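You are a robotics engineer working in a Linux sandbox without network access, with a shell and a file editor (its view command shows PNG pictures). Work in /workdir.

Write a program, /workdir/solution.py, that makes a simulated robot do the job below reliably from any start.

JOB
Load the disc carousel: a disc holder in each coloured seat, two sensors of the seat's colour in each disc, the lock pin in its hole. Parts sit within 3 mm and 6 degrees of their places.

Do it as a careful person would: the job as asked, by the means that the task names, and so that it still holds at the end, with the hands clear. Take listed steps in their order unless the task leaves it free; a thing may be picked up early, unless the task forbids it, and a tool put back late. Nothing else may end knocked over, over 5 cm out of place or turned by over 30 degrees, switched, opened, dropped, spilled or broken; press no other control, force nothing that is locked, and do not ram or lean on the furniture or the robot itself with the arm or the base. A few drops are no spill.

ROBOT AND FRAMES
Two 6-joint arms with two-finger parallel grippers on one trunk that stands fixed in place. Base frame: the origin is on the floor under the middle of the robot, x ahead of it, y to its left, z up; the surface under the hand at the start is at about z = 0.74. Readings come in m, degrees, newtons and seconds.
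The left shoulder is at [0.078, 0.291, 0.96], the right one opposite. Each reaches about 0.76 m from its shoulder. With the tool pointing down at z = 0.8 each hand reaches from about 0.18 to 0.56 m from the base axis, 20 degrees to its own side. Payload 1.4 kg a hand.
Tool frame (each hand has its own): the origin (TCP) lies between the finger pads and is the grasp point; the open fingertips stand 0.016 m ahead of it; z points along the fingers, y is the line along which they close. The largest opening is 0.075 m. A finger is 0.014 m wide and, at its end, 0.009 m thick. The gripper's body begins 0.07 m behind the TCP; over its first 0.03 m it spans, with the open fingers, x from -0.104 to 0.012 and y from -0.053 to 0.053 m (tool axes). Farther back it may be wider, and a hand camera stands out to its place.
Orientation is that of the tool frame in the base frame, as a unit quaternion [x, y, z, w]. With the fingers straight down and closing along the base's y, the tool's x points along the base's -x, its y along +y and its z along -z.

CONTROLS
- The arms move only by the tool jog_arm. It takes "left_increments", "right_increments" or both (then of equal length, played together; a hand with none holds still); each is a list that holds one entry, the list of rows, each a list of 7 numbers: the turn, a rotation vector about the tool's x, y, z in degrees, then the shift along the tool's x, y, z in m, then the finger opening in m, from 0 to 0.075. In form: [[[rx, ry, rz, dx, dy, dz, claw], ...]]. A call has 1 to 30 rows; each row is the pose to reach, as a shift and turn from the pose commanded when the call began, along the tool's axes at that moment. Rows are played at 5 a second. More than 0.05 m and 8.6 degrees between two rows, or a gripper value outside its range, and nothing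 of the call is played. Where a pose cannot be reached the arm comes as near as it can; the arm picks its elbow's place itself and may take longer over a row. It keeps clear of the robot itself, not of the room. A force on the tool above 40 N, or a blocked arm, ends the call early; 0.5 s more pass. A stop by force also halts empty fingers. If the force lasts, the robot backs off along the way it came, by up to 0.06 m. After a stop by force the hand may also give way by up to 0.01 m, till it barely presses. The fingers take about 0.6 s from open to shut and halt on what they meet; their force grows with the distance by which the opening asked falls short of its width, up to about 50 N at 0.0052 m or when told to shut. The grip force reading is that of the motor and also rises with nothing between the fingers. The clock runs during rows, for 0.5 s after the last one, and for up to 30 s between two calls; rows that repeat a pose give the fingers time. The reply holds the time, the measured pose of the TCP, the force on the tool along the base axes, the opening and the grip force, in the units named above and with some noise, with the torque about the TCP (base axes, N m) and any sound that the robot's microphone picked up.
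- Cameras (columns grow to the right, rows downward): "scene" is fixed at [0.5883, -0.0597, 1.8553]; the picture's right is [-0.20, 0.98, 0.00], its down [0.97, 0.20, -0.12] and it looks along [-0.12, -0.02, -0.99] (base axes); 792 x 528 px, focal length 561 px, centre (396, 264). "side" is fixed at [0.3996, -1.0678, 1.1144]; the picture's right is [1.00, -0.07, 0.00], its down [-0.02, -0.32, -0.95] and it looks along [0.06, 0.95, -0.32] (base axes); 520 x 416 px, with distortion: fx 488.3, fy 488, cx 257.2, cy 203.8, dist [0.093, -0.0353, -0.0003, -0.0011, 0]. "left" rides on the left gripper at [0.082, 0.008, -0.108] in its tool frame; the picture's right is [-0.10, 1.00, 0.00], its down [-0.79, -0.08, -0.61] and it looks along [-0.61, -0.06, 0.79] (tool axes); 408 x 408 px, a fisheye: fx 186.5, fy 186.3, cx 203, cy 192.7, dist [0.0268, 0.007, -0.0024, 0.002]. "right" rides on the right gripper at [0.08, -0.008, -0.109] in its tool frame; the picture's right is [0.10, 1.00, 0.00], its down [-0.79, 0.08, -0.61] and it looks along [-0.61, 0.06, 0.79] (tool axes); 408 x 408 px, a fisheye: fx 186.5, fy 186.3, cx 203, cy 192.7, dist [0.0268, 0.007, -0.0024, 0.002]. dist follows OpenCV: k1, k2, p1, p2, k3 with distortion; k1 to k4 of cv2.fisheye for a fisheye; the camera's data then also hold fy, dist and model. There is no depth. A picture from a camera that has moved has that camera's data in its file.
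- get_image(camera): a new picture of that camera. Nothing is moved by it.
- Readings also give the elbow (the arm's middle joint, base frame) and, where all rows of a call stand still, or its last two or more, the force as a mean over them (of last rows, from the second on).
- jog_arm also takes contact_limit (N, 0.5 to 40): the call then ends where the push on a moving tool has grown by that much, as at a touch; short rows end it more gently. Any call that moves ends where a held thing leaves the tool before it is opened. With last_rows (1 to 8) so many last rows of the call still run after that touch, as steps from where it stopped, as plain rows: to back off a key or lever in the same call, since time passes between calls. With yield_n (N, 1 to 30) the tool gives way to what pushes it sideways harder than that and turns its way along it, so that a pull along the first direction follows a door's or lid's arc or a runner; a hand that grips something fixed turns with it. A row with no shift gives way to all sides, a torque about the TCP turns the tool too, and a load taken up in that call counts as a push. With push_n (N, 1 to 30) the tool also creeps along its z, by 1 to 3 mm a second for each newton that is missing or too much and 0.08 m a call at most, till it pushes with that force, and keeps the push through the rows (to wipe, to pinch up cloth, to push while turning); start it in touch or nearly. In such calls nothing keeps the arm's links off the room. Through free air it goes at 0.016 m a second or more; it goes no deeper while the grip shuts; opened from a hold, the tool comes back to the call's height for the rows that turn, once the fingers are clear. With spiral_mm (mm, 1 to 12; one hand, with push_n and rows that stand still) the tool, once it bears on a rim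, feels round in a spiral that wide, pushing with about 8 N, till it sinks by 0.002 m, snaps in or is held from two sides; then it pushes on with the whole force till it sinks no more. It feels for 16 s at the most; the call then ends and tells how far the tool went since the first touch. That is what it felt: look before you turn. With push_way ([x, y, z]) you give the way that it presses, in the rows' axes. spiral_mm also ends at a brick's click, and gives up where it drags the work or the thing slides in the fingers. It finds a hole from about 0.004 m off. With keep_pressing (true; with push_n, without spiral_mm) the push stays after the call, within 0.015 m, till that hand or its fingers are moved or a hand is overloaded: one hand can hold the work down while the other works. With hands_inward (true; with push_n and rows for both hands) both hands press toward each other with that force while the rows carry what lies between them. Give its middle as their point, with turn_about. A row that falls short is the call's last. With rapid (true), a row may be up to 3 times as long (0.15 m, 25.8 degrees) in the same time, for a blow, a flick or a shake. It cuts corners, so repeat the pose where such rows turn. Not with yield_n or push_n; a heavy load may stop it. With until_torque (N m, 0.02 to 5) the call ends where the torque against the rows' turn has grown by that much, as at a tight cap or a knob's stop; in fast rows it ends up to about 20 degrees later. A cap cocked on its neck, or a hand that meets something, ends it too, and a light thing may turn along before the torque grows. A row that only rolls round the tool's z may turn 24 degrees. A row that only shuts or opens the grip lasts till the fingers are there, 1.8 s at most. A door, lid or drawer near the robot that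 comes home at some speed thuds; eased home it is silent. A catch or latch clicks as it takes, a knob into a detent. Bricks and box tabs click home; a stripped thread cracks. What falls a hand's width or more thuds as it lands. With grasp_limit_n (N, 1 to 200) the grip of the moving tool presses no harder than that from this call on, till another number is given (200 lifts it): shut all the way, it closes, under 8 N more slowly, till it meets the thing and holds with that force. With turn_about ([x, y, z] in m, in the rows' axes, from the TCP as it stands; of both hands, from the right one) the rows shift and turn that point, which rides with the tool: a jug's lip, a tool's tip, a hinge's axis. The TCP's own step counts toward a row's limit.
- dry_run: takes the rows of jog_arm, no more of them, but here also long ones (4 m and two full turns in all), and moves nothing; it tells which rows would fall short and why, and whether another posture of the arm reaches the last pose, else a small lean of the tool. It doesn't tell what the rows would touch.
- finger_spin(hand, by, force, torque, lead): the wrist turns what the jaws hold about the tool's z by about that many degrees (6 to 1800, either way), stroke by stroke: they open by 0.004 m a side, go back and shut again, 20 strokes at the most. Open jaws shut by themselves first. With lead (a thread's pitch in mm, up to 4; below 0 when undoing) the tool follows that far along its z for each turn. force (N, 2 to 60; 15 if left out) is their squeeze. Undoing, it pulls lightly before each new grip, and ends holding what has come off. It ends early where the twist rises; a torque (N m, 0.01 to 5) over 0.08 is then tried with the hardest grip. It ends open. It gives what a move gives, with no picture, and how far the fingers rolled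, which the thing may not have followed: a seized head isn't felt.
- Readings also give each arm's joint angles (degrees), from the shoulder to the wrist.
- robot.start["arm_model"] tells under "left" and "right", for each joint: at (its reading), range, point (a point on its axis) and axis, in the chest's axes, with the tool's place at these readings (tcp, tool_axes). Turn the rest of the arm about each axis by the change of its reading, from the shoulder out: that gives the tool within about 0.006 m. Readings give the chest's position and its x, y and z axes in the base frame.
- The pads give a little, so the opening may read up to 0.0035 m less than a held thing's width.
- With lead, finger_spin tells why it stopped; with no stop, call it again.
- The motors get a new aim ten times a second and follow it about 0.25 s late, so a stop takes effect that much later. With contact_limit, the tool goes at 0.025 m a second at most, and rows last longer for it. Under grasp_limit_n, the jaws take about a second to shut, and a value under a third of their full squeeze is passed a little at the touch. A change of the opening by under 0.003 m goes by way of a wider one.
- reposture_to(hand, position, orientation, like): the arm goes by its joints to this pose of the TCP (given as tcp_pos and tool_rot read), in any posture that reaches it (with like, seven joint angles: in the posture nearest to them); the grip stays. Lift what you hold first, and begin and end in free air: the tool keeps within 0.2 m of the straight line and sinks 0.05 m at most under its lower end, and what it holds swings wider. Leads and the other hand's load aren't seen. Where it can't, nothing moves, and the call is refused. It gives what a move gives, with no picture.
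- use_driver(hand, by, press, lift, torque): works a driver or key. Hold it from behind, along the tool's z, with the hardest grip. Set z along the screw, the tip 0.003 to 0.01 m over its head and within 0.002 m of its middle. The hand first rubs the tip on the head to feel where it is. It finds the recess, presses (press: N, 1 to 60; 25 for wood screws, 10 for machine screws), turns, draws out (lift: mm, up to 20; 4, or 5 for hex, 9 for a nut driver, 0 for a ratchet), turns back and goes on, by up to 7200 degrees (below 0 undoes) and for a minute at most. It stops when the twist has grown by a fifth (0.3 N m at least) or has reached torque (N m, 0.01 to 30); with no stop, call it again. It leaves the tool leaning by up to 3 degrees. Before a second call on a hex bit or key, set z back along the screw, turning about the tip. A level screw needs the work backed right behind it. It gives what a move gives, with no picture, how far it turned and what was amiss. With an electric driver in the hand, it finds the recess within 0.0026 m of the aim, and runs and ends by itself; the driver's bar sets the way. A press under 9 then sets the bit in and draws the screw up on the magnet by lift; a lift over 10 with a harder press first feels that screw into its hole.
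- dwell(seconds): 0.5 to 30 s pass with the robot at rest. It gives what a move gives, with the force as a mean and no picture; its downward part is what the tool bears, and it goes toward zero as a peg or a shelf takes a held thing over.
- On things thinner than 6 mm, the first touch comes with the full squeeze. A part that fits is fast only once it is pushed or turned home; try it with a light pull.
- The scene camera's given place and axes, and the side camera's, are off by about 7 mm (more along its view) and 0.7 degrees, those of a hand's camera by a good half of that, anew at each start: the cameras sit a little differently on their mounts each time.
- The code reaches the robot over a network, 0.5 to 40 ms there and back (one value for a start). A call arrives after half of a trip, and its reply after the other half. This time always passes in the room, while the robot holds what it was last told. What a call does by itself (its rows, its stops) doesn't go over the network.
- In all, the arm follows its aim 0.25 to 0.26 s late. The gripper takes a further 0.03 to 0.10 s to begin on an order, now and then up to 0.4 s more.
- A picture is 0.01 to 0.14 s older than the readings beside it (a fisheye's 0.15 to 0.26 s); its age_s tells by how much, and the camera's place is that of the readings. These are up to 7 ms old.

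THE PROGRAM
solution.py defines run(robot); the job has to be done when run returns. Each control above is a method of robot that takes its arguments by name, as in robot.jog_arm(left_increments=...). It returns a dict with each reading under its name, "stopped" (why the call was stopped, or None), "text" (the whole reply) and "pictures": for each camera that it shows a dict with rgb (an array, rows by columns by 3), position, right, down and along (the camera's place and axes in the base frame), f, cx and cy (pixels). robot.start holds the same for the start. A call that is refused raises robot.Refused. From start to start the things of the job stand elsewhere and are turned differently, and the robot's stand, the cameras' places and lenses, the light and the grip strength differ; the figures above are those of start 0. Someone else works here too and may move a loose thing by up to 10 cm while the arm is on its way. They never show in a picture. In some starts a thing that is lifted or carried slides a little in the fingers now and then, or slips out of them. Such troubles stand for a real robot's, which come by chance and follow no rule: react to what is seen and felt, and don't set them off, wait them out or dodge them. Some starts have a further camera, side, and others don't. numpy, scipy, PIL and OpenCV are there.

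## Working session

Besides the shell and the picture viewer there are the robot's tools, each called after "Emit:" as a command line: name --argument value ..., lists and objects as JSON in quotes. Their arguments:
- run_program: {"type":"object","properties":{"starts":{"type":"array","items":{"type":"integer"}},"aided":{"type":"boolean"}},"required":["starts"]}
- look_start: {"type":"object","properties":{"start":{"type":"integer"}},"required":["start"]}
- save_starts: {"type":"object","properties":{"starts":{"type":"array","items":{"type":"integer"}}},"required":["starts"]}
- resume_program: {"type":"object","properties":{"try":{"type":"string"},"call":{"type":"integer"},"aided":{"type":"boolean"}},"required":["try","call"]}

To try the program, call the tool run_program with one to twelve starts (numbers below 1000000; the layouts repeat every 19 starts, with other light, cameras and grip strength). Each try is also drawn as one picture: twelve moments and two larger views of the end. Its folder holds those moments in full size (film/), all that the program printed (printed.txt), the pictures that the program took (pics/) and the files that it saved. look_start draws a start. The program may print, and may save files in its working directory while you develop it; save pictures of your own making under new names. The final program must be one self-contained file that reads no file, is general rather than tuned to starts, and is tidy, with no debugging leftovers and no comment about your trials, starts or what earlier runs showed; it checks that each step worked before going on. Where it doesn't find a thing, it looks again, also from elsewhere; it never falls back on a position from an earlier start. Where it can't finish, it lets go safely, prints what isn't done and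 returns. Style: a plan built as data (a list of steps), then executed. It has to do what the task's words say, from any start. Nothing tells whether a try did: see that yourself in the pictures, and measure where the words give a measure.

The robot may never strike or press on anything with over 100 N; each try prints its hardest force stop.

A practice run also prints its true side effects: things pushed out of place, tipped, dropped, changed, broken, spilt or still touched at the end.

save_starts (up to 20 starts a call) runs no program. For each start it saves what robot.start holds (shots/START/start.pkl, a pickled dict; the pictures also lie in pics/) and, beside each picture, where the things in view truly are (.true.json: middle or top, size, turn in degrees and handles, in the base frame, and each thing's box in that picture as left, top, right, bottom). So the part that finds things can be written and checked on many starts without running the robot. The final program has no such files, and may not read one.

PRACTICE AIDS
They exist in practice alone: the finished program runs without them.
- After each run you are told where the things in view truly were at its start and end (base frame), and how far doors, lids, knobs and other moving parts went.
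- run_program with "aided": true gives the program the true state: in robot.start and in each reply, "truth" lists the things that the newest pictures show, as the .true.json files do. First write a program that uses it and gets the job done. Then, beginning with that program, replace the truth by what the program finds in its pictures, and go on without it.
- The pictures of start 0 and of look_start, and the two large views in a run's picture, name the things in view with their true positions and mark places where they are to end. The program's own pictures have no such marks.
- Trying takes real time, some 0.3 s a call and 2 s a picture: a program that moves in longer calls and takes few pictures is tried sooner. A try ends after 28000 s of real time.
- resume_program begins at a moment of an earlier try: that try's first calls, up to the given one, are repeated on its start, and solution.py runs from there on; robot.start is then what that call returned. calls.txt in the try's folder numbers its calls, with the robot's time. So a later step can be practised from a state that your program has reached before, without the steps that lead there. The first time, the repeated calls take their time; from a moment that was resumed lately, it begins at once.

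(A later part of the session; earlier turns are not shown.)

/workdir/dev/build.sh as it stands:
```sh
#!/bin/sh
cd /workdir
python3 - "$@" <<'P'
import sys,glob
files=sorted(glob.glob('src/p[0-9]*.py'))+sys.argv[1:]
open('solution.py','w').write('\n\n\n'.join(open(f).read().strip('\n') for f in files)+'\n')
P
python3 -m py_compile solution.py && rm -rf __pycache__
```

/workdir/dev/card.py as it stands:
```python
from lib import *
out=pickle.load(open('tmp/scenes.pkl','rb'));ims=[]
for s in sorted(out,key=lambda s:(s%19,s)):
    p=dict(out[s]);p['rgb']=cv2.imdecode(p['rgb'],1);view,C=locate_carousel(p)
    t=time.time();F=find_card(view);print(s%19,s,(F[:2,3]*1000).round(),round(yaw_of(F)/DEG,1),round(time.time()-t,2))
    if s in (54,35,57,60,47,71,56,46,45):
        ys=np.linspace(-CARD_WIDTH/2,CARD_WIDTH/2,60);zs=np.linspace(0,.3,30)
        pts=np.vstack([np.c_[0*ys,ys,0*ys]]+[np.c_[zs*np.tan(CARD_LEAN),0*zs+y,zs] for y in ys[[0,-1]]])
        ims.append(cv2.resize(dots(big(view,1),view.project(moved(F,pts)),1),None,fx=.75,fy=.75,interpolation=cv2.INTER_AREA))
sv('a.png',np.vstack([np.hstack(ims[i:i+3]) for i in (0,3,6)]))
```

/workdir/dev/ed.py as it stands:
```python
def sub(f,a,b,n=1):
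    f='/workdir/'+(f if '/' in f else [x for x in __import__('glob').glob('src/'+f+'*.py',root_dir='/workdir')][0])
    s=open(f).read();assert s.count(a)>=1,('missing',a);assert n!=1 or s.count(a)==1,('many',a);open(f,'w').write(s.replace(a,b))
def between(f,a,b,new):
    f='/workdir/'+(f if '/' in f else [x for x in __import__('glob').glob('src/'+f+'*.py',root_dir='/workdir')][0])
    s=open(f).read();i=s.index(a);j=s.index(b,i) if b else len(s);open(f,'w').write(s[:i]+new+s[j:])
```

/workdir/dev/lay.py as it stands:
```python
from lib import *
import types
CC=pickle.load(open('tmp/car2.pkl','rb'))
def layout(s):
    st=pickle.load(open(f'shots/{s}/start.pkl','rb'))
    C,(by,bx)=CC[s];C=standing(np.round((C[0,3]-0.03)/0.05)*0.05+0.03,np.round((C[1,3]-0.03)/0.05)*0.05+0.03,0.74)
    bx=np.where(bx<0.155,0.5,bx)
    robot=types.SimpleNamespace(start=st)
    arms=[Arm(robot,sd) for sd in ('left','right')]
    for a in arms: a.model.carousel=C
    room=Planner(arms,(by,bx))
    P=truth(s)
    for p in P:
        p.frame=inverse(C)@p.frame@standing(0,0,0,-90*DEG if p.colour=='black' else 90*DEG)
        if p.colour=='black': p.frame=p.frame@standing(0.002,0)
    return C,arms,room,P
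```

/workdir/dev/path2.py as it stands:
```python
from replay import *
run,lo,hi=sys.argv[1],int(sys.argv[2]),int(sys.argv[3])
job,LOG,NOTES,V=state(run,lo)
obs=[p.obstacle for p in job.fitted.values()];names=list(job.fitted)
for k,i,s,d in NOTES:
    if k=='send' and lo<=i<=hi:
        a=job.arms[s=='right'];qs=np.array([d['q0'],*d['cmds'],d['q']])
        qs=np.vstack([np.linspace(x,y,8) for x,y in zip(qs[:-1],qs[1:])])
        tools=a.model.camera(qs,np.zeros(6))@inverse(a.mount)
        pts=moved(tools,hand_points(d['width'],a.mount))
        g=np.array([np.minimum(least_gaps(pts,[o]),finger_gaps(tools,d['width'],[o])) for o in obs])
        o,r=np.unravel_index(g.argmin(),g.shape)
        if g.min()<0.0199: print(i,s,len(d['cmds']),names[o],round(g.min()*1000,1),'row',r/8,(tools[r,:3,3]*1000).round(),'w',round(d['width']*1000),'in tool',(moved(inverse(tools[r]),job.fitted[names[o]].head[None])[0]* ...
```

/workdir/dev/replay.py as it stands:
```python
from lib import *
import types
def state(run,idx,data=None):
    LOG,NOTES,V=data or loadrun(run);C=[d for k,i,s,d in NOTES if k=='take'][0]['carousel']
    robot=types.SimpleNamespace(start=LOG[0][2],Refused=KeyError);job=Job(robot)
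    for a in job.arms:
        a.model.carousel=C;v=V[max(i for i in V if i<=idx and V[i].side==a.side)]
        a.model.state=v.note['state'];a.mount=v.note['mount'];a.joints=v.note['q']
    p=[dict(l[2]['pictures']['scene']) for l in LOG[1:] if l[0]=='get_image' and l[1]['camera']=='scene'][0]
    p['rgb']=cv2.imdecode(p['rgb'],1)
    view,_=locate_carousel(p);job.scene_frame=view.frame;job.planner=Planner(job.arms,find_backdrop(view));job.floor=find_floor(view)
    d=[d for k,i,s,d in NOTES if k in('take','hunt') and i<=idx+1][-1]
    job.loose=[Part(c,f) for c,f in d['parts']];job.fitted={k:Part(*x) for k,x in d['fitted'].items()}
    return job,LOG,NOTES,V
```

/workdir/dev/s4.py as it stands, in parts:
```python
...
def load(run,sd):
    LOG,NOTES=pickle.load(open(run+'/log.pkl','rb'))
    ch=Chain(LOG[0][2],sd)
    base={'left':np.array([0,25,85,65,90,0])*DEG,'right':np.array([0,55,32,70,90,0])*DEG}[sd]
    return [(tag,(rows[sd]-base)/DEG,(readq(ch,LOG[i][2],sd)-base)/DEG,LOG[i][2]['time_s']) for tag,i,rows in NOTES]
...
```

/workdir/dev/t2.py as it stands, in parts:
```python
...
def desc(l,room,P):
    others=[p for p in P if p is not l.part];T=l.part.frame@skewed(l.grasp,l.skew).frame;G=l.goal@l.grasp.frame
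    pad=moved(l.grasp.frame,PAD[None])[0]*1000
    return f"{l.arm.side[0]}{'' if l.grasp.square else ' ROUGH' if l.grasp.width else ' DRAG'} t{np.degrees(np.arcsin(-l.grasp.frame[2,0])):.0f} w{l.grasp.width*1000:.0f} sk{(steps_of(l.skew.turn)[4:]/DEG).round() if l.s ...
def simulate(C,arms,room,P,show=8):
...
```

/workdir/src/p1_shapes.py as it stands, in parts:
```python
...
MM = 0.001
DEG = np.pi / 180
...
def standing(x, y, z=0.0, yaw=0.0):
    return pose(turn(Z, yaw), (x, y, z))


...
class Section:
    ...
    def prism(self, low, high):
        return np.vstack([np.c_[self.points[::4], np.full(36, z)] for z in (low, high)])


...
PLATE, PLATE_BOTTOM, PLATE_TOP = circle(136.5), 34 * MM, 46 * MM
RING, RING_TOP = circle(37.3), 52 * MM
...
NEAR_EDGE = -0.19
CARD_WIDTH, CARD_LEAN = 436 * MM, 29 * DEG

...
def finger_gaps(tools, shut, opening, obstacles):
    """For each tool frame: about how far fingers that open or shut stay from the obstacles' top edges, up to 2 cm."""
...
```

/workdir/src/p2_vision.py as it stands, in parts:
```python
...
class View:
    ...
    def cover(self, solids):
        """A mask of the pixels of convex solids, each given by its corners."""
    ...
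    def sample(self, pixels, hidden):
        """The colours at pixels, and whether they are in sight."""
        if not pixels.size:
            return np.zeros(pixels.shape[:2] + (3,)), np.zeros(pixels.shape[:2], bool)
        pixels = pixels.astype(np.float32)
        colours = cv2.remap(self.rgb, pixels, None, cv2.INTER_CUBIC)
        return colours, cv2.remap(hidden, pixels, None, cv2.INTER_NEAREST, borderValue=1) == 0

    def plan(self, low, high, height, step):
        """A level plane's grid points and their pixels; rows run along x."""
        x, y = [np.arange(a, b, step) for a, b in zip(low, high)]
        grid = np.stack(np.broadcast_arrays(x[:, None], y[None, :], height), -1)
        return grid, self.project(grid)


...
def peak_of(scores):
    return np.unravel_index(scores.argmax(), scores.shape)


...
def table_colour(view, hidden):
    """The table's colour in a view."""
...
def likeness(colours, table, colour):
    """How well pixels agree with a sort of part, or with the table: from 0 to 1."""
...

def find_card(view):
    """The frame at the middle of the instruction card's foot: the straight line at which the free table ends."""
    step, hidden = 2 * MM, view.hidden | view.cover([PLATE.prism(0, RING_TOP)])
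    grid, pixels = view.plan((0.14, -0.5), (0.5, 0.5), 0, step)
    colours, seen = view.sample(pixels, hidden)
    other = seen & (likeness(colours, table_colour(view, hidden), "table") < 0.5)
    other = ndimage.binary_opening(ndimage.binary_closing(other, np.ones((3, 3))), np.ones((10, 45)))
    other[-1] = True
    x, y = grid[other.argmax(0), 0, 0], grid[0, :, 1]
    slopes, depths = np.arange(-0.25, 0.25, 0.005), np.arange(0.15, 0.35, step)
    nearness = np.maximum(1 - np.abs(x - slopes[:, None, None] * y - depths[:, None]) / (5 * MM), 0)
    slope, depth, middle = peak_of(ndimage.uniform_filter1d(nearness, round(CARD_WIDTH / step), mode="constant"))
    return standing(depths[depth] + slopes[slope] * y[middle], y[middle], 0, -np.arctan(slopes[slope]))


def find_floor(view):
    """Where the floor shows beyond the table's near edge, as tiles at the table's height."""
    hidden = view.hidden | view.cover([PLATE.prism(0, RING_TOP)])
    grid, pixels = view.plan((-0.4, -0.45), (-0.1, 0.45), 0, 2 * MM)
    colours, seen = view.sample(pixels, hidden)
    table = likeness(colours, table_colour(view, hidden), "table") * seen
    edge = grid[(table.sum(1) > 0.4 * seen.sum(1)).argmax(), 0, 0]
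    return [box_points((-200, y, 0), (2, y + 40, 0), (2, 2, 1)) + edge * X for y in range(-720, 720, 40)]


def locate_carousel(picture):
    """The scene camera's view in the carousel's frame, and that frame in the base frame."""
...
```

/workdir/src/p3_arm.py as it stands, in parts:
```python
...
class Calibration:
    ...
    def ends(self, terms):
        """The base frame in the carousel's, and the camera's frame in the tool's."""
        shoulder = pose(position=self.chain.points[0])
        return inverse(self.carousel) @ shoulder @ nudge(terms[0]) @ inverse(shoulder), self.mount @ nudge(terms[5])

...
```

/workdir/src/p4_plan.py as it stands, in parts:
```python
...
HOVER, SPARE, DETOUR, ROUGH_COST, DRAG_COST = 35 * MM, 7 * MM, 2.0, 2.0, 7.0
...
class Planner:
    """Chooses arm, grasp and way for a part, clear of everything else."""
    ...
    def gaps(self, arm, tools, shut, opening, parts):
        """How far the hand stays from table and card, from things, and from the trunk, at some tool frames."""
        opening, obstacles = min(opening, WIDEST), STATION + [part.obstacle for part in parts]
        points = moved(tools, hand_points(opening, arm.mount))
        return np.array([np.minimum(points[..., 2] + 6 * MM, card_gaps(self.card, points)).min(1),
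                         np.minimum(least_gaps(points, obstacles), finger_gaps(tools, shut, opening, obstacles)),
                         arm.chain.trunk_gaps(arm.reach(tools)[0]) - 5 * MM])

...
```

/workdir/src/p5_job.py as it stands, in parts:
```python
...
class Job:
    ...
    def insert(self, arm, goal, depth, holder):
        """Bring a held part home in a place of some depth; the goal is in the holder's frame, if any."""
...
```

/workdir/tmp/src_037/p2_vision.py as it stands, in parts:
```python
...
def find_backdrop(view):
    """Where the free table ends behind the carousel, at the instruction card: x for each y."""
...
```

View /workdir/tmp/a.png

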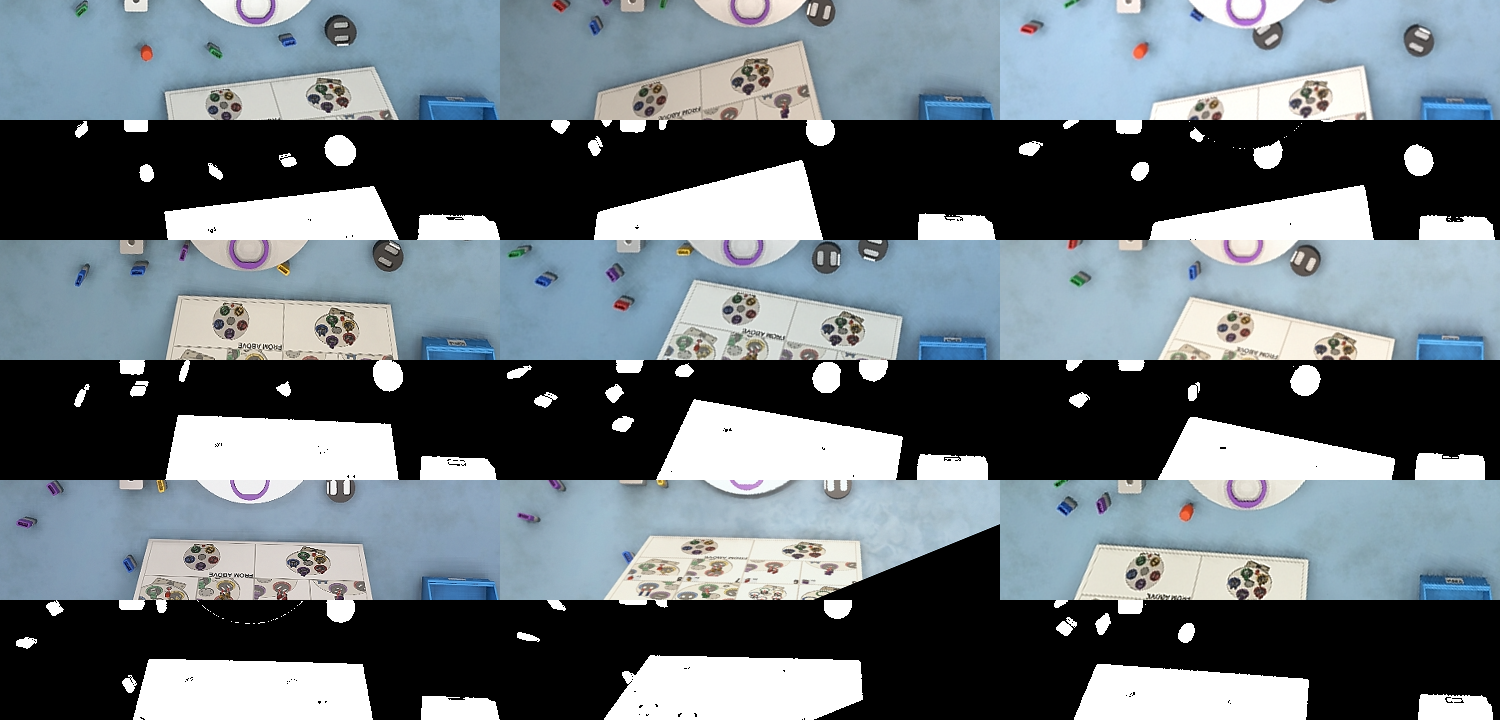

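```bash
cd /workdir; cat > tmp/e.py <<'E'
import sys;sys.path.insert(0,'dev')
from ed import *
between('p2','def find_card(view):','def find_floor(view):','''def find_card(view):
    """The frame at the middle of the instruction card's foot: the straight edge at which the free table ends."""
    step, hidden = 2 * MM, view.hidden | view.cover([PLATE.prism(0, RING_TOP)])
    grid, pixels = view.plan((0.1, -0.5), (0.4, 0.5), 0, step)
    colours, seen = view.sample(pixels, hidden)
    other = seen & (likeness(colours, table_colour(view, hidden), "table") < 0.5)
    edge, (rows, columns) = ndimage.gaussian_filter1d(np.float32(other), 1.5, axis=0, order=1), np.indices(other.shape)
    yaws, scores = np.arange(-25, 25, 0.4) * DEG, []
    for yaw in yaws:
        along = ndimage.map_coordinates(edge, [rows - np.tan(yaw) * grid[..., 1] / step, columns], order=0)
        scores.append(ndimage.uniform_filter1d(along, round(CARD_WIDTH * np.cos(yaw) / step), mode="constant"))
    yaw, row, column = peak_of(np.array(scores))
    x, y, _ = grid[row, column]
    return standing(x - np.tan(yaws[yaw]) * y, y, 0, yaws[yaw])


''')
sub('p1','CARD_WIDTH, CARD_LEAN = 436 * MM','CARD_WIDTH, CARD_LEAN = 430 * MM')
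E
python3 tmp/e.py; OMP_NUM_THREADS=1 python3 dev/card.py
```

```text
0 0 [256.  36.] 7.0 0.24
0 38 [251.  40.] 7.0 0.21
0 57 [257.  40.] 7.0 0.25
1 39 [264. -20.] 6.6 0.24
1 58 [258. -18.] 6.6 0.21
2 2 [264. -10.] -0.6 0.22
2 40 [266.  -8.] -1.0 0.21
2 59 [264. -10.] -1.0 0.22
3 41 [224. -96.] 14.2 0.21
3 60 [ 230. -100.] 14.6 0.22
4 23 [226. -42.] -0.2 0.21
4 42 [222. -46.] -0.2 0.22
4 61 [222. -46.] -0.2 0.21
5 5 [226. -86.] 1.4 0.21
5 43 [224. -88.] 1.4 0.22
5 62 [228. -92.] 1.4 0.21
6 25 [200.  64.] 1.4 0.21
7 26 [258.  22.] 9.8 0.21
7 45 [265.  16.] 10.2 0.21
8 27 [214.  64.] -2.2 0.21
8 46 [217.  68.] -2.6 0.21
9 9 [205.  86.] -10.2 0.22
9 28 [213.  94.] -10.2 0.21
9 47 [214.  94.] -9.8 0.22
10 48 [244. -44.] 2.2 0.21
10 67 [242. -42.] 2.2 0.22
11 11 [243.  12.] 4.6 0.22
11 30 [241.  10.] 5.0 0.21
11 49 [240.   6.] 4.6 0.21
12 12 [226. -88.] -5.0 0.21
12 31 [219. -92.] -5.4 0.21
13 13 [264.  32.] 0.6 0.21
13 51 [264.  38.] -0.2 0.21
14 52 [257.  84.] -11.4 0.22
14 71 [253.  80.] -11.8 0.21
15 34 [267.  14.] 5.8 0.21
15 72 [271.  14.] 5.8 0.21
16 16 [216.  10.] -1.4 0.21
16 35 [222.  10.] -1.4 0.21
16 54 [214.   6.] -1.4 0.27
17 36 [259.  42.] 4.2 0.22
18 37 [239. -96.] -4.2 0.22
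18 56 [241. -96.] -4.2 0.22
```

View /workdir/tmp/a.png

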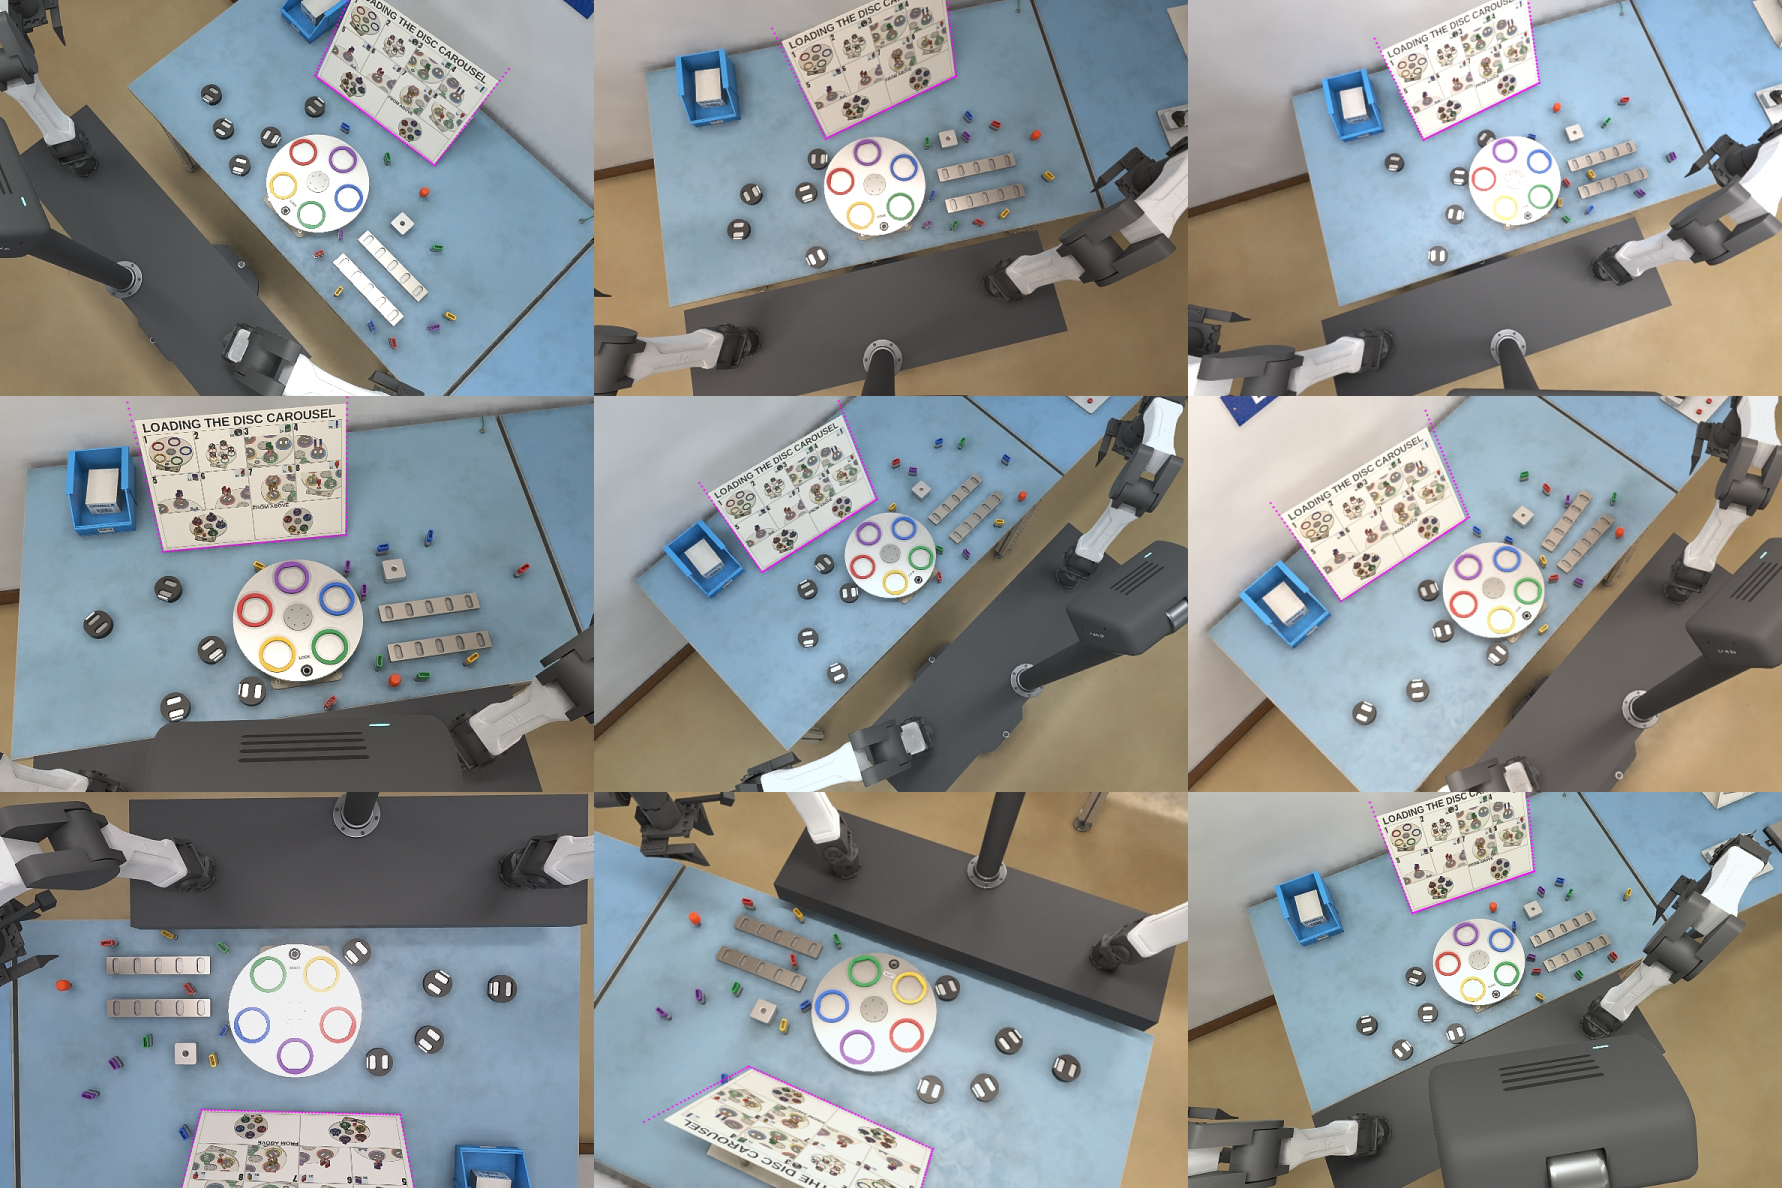

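```bash
cd /workdir; cat > tmp/e.py <<'E'
import sys;sys.path.insert(0,'dev')
from ed import *
sub('dev/replay.py','find_backdrop','find_card')
sub('dev/res.py','job.planner=Planner(job.arms,find_backdrop(view))','job.planner=Planner(job.arms,find_card(view));job.floor=find_floor(view)')
sub('dev/path2.py',"finger_gaps(tools,d['width'],[o])","finger_gaps(tools,d['width'],d['width'],[o])")
sub('dev/t2.py',"room.gaps(l.arm,T[None],l.grasp.width+SPARE,others)","room.gaps(l.arm,T[None],l.grasp.shut,l.grasp.width+SPARE,others)")
sub('dev/lay.py',"    bx=np.where(bx<0.155,0.5,bx)\n","    p=dict(SC[min(k for k in SC if k%19==s%19)]);p['rgb']=cv2.imdecode(p['rgb'],1);card=find_card(locate_carousel(p)[0])\n")
sub('dev/lay.py',"Planner(arms,(by,bx))","Planner(arms,card)")
sub('dev/lay.py',"def layout","SC=pickle.load(open('tmp/scenes.pkl','rb'))\ndef layout")
E
python3 tmp/e.py; export OMP_NUM_THREADS=1; (python3 dev/t2.py 0 1 2 3 4 5 6 7 8 9 > tmp/o1.txt 2>&1 &  python3 dev/t2.py 10 11 12 13 14 15 16 17 18 > tmp/o2.txt 2>&1; wait); cat tmp/o1.txt tmp/o2.txt | cut -c1-170
```

```text
== 0 [ 0.48 -0.12]
   black green [0.48 0.07] l t-0 w58 sk0 pad0,18 gap [15, 20, 175]/15 elb 65/87 c5.8 ->[-0.09  0.2 ]
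   black blue [0.64 0.06] l t37 w58 sk0 pad0,20 gap [15, 20, 136]/15 elb 49/133 c8.2 ->[-0.12  0.16]
   green outer [ 0.67 -0.19] r ROUGH t37 w21 sk0 pad-0,35 gap [30, 19, 140]/13 elb 49/119 c8.6 ->[-0.12  0.15]
   purple outer [ 0.43 -0.26] r ROUGH t-16 w19 sk0 pad0,24 gap [19, 4, 171]/19 elb 116/68 c8.1 ->[-0.12  0.15]
  t 18.7
== 1 [ 0.38 -0.02]
   green outer [0.22 0.04] l t-32 w11 sk0 pad-7,28 gap [18, 5, 6]/18 elb 141/64 c7.2 ->[0.08 0.21]
   blue outer [0.4  0.13] l t-24 w11 sk0 pad7,28 gap [22, 9, 148]/20 elb 126/136 c6.3 ->[-0.09  0.18]
   yellow outer [ 0.29 -0.15] r t-24 w11 sk0 pad7,28 gap [22, 7, 71]/20 elb 134/92 c5.5 ->[ 0.1 -0.3]
  t 23.1
== 2 [ 0.43 -0.02]
   black blue [0.61 0.21] l t-16 w58 sk0 pad0,20 gap [15, 20, 111]/12 elb 43/117 c6.4 ->[-0.12  0.16]
  t 13.5
== 3 [ 0.38 -0.07]
   black blue [0.5  0.07] l t-0 w58 sk0 pad0,18 gap [15, 17, 175]/15 elb 64/130 c5.8 ->[-0.12  0.22]
   green outer [ 0.23 -0.26] r t-8 w11 sk0 pad0,27 gap [22, 11, 23]/15 elb 144/65 c3.3 ->[-0.08  0.18]
   blue outer [ 0.32 -0.22] r ROUGH t-8 w25 sk0 pad0,34 gap [30, 11, 68]/15 elb 141/69 c5.1 ->[-0.08  0.18]
   red outer [ 0.22 -0.32] r t-16 w11 sk0 pad0,28 gap [23, 9, 9]/20 elb 143/62 c3.7 ->[-0.03  0.2 ]
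  t 19.2
== 4 [ 0.38 -0.17]
   blue outer [ 0.25 -0.28] r t-8 w11 sk0 pad0,27 gap [22, 7, 26]/19 elb 147/80 c3.5 ->[-0.09  0.2 ]
  t 16.2
== 5 [ 0.43 -0.12]
   black purple [0.44 0.27] l t-0 w54 sk0 pad0,18 gap [15, 20, 202]/13 elb 105/109 c5.8 ->[-0.12  0.21]
   black blue [ 0.26 -0.11] l t16 w58 sk0 pad0,20 gap [15, 11, 11]/14 elb 71/118 c7.8 ->[-0.12  0.2 ]
   green outer [ 0.33 -0.24] r ROUGH t-16 w24 sk0 pad0,35 gap [30, 5, 64]/20 elb 145/71 c7.5 ->[-0.12  0.18]
   yellow outer [ 0.62 -0.1 ] r t28 w11 sk0 pad0,28 gap [22, 11, 127]/20 elb 45/81 c5.9 ->[-0.12  0.16]
  t 19.2
== 6 [ 0.38 -0.07]
   black blue [0.51 0.07] l t8 w58 sk0 pad0,19 gap [11, 20, 130]/14 elb 48/139 c6.0 ->[-0.12  0.22]
   blue outer [ 0.29 -0.19] l ROUGH t22 w21 sk0 pad4,35 gap [30, 6, 38]/13 elb 42/134 c10.2 ->[-0.12  0.15]
   red outer [ 0.22 -0.38] r t-8 w25 sk0 pad0,33 gap [29, 12, 33]/20 elb 141/58 c4.1 ->[-0.03  0.2 ]
  t 19.7
== 7 [ 0.38 -0.17]
   black blue [0.55 0.16] l t-0 w54 sk0 pad0,18 gap [15, 20, 134]/15 elb 50/108 c5.8 ->[-0.1  0.2]
   green outer [ 0.22 -0.28] r ROUGH t-8 w25 sk0 pad0,34 gap [30, 5, 7]/20 elb 148/86 c7.9 ->[-0.12  0.16]
   red outer [ 0.33 -0.32] r ROUGH t-8 w24 sk0 pad0,34 gap [30, 12, 76]/14 elb 135/91 c5.1 ->[-0.12  0.16]
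   yellow outer [ 0.27 -0.28] r ROUGH t-8 w25 sk0 pad0,34 gap [30, 5, 4]/14 elb 154/90 c9.4 ->[-0.12  0.16]
  t 24.3
== 8 [ 0.38 -0.07]
   green outer [ 0.22 -0.3 ] r t-8 w25 sk0 pad0,33 gap [29, 15, 21]/20 elb 141/58 c4.3 ->[-0.03  0.2 ]
   purple outer [ 0.43 -0.22] r t-8 w25 sk0 pad0,33 gap [29, 5, 180]/13 elb 112/108 c5.2 ->[ 0.06 -0.3 ]
   red outer [ 0.2  -0.11] l ROUGH t45 w25 sk0 pad-1,35 gap [30, 3, 6]/20 elb 73/132 c16.9 ->[-0.08  0.2 ]
   yellow outer [ 0.52 -0.01] r ROUGH t16 w19 sk0 pad0,35 gap [30, 6, 99]/19 elb 39/95 c8.2 ->[-0.12  0.15]
  t 26.2
== 9 [ 0.48 -0.02]
   black blue [0.61 0.14] l t28 w58 sk0 pad0,20 gap [14, 12, 149]/9 elb 52/121 c7.7 ->[-0.12  0.16]
   green outer [ 0.39 -0.14] r ROUGH t37 w19 sk0 pad-4,35 gap [30, 4, 113]/16 elb 137/77 c12.0 ->[ 0.06 -0.3 ]
   yellow outer [ 0.59 -0.14] r ROUGH t-16 w13 sk0 pad0,35 gap [30, 5, 116]/20 elb 44/65 c6.6 ->[ 0.06 -0.3 ]
  t 23.7
== 10 [ 0.38 -0.07]
   blue outer [0.52 0.04] l t16 w11 sk0 pad0,28 gap [23, 10, 130]/20 elb 47/139 c3.5 ->[-0.12  0.2 ]
   purple outer [ 0.23 -0.27] r t-0 w11 sk0 pad0,26 gap [23, 12, 15]/13 elb 148/82 c3.2 ->[ 0.08 -0.16]
   red outer [ 0.22 -0.42] r t-8 w11 sk0 pad0,27 gap [22, 12, 27]/15 elb 135/65 c3.1 ->[-0.08  0.18]
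   yellow outer [ 0.27 -0.17] l ROUGH t16 w24 sk0 pad0,35 gap [30, 4, 9]/18 elb 50/125 c9.1 ->[-0.12  0.15]
  t 19.1
== 11 [0.43 0.03]
   black blue [0.37 0.19] l t-8 w58 sk0 pad0,19 gap [14, 19, 125]/14 elb 127/113 c7.0 ->[-0.08  0.21]
   blue outer [0.28 0.01] l ROUGH t8 w21 sk0 pad-0,34 gap [30, 9, 9]/20 elb 111/65 c7.7 ->[-0.12 -0.14]
   purple outer [ 0.52 -0.09] r ROUGH t-8 w24 sk0 pad0,34 gap [30, 5, 116]/11 elb 45/128 c7.5 ->[-0.12 -0.14]
  t 22.6
== 12 [ 0.48 -0.02]
   early purple [ 0.63 -0.06] 8.4 14.0 r ROUGH t37 w24 sk0 pad0,35 gap [30, 4, 94]/12 elb 38/103 c-88.3 ->[ 0.06 -0.3 ]
   black green [0.62 0.32] l t22 w54 sk0 pad0,20 gap [15, 20, 129]/15 elb 46/125 c6.6 ->[-0.1  0.2]
   black blue [0.61 0.11] l t28 w58 sk0 pad0,20 gap [14, 5, 120]/9 elb 44/132 c10.4 ->[-0.12  0.16]
   blue outer [ 0.6  -0.34] r t22 w11 sk0 pad0,28 gap [23, 20, 168]/11 elb 58/76 c3.7 ->[ 0.08 -0.16]
   red outer [ 0.5  -0.19] r t-8 w25 sk0 pad0,33 gap [29, 6, 135]/20 elb 53/53 c6.8 ->[-0.12  0.15]
  t 14.6
== 13 [ 0.43 -0.07]
   black blue [0.63 0.04] l t37 w58 sk0 pad0,20 gap [15, 16, 134]/14 elb 48/130 c8.1 ->[-0.12  0.16]
   purple outer [ 0.37 -0.21] r ROUGH t-16 w19 sk0 pad0,35 gap [30, 6, 118]/20 elb 131/61 c6.7 ->[-0.12  0.15]
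  t 17.3
== 14 [ 0.43 -0.02]
   black blue [0.57 0.09] l t22 w58 sk0 pad0,20 gap [15, 15, 111]/15 elb 42/141 c8.2 ->[-0.12  0.16]
   blue outer [ 0.59 -0.13] r t22 w11 sk0 pad0,28 gap [23, 15, 152]/15 elb 53/81 c3.7 ->[-0.12  0.15]
   red outer [ 0.33 -0.16] r t28 w11 sk0 pad0,28 gap [22, 6, 67]/17 elb 142/75 c4.9 ->[-0.12  0.15]
  t 12.4
== 15 [ 0.38 -0.12]
   blue outer [ 0.44 -0.25] r ROUGH t-16 w24 sk0 pad2,35 gap [30, 8, 190]/20 elb 85/70 c7.7 ->[-0.03  0.2 ]
   purple outer [ 0.6  -0.36] r t22 w11 sk0 pad0,28 gap [23, 20, 168]/19 elb 58/109 c3.7 ->[-0.12  0.16]
   red outer [ 0.32 -0.26] r ROUGH t-16 w28 sk0 pad0,24 gap [19, 4, 52]/14 elb 147/84 c6.9 ->[-0.08  0.22]
   yellow outer [ 0.23 -0.08] r t28 w11 sk[-12.   0.] pad-7,35 gap [26, 5, 5]/13 elb 113/102 c13.9 ->[-0.12  0.16]
  t 32.0
== 16 [ 0.33 -0.12]
   black blue [0.21 0.01] l DRAG t-16 w0 sk0 pad4,31 gap [23, 13, 10]/20 elb 104/111 c10.6 ->[-0.11  0.18]
   green outer [ 0.2  -0.27] r ROUGH t-16 w25 sk0 pad0,35 gap [30, 8, 10]/13 elb 142/80 c7.7 ->[ 0.16 -0.3 ]
   blue outer [ 0.59 -0.35] r ROUGH t-16 w21 sk0 pad-0,35 gap [11, 20, 129]/20 elb 49/63 c5.4 ->[-0.09  0.2 ]
   yellow outer [ 0.17 -0.38] r ROUGH t-32 w25 sk0 pad-2,35 gap [25, 6, 7]/20 elb 128/93 c9.9 ->[ 0.16 -0.3 ]
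   orange  [ 0.28 -0.6 ] r t-0 w22 sk0 pad0,39 gap [36, 20, 136]/20 elb 107/72 c5.0 ->[-0.08  0.2 ]
  t 41.3
== 17 [ 0.38 -0.12]
   black blue [0.46 0.16] l t-0 w58 sk0 pad0,18 gap [15, 20, 210]/15 elb 90/111 c5.8 ->[-0.08  0.2 ]
   green outer [ 0.5  -0.22] r t-0 w11 sk0 pad7,26 gap [23, 5, 161]/2 elb 61/128 c8.1
   blue outer [ 0.28 -0.24] r ROUGH t-8 w13 sk0 pad0,34 gap [30, 5, 19]/20 elb 153/65 c6.5 ->[-0.09  0.18]
   yellow outer [ 0.43 -0.26] r ROUGH t-16 w22 sk0 pad4,35 gap [30, 7, 194]/17 elb 93/71 c7.9 ->[ 0.06 -0.3 ]
  t 22.0
== 18 [ 0.38 -0.12]
   black blue [0.22 0.03] l t-8 w58 sk0 pad0,19 gap [14, 20, 9]/14 elb 126/114 c6.1 ->[-0.1   0.18]
   blue outer [ 0.44 -0.27] r t-16 w11 sk0 pad0,28 gap [23, 6, 124]/20 elb 64/59 c4.0 ->[-0.08  0.18]
   purple outer [ 0.33 -0.27] r ROUGH t-0 w19 sk0 pad0,33 gap [30, 12, 81]/20 elb 136/86 c5.1 ->[-0.12  0.16]
   red outer [ 0.28 -0.26] r t-8 w11 sk0 pad0,27 gap [22, 11, 15]/14 elb 153/75 c3.2 ->[-0.12  0.21]
   yellow outer [ 0.21 -0.24] r ROUGH t-16 w24 sk0 pad0,35 gap [30, 7, 12]/20 elb 142/59 c5.7 ->[-0.08  0.18]
  t 22.5
```

```bash
cd /workdir; rm -rf tmp/src_039; cp -r src tmp/src_039; sh dev/build.sh dev/wrap.py; python3 dev/unused.py
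```

```text
unused [('sys', 2137), ('__getattr__', 2145)]
long [(1332, 121), (2148, 174), (2161, 162), (2168, 213), (2169, 187), (2180, 159), (2183, 122), (2190, 157), (2193, 147), (2196, 121), (2204, 161), (2205, 165), (2208, 323), (2209, 295), (2213, 323), (2214, 171), (2222, 222), (2225, 224), (2229, 131), (2239, 123), (2240, 234), (2243, 122), (2256, 152)]
```

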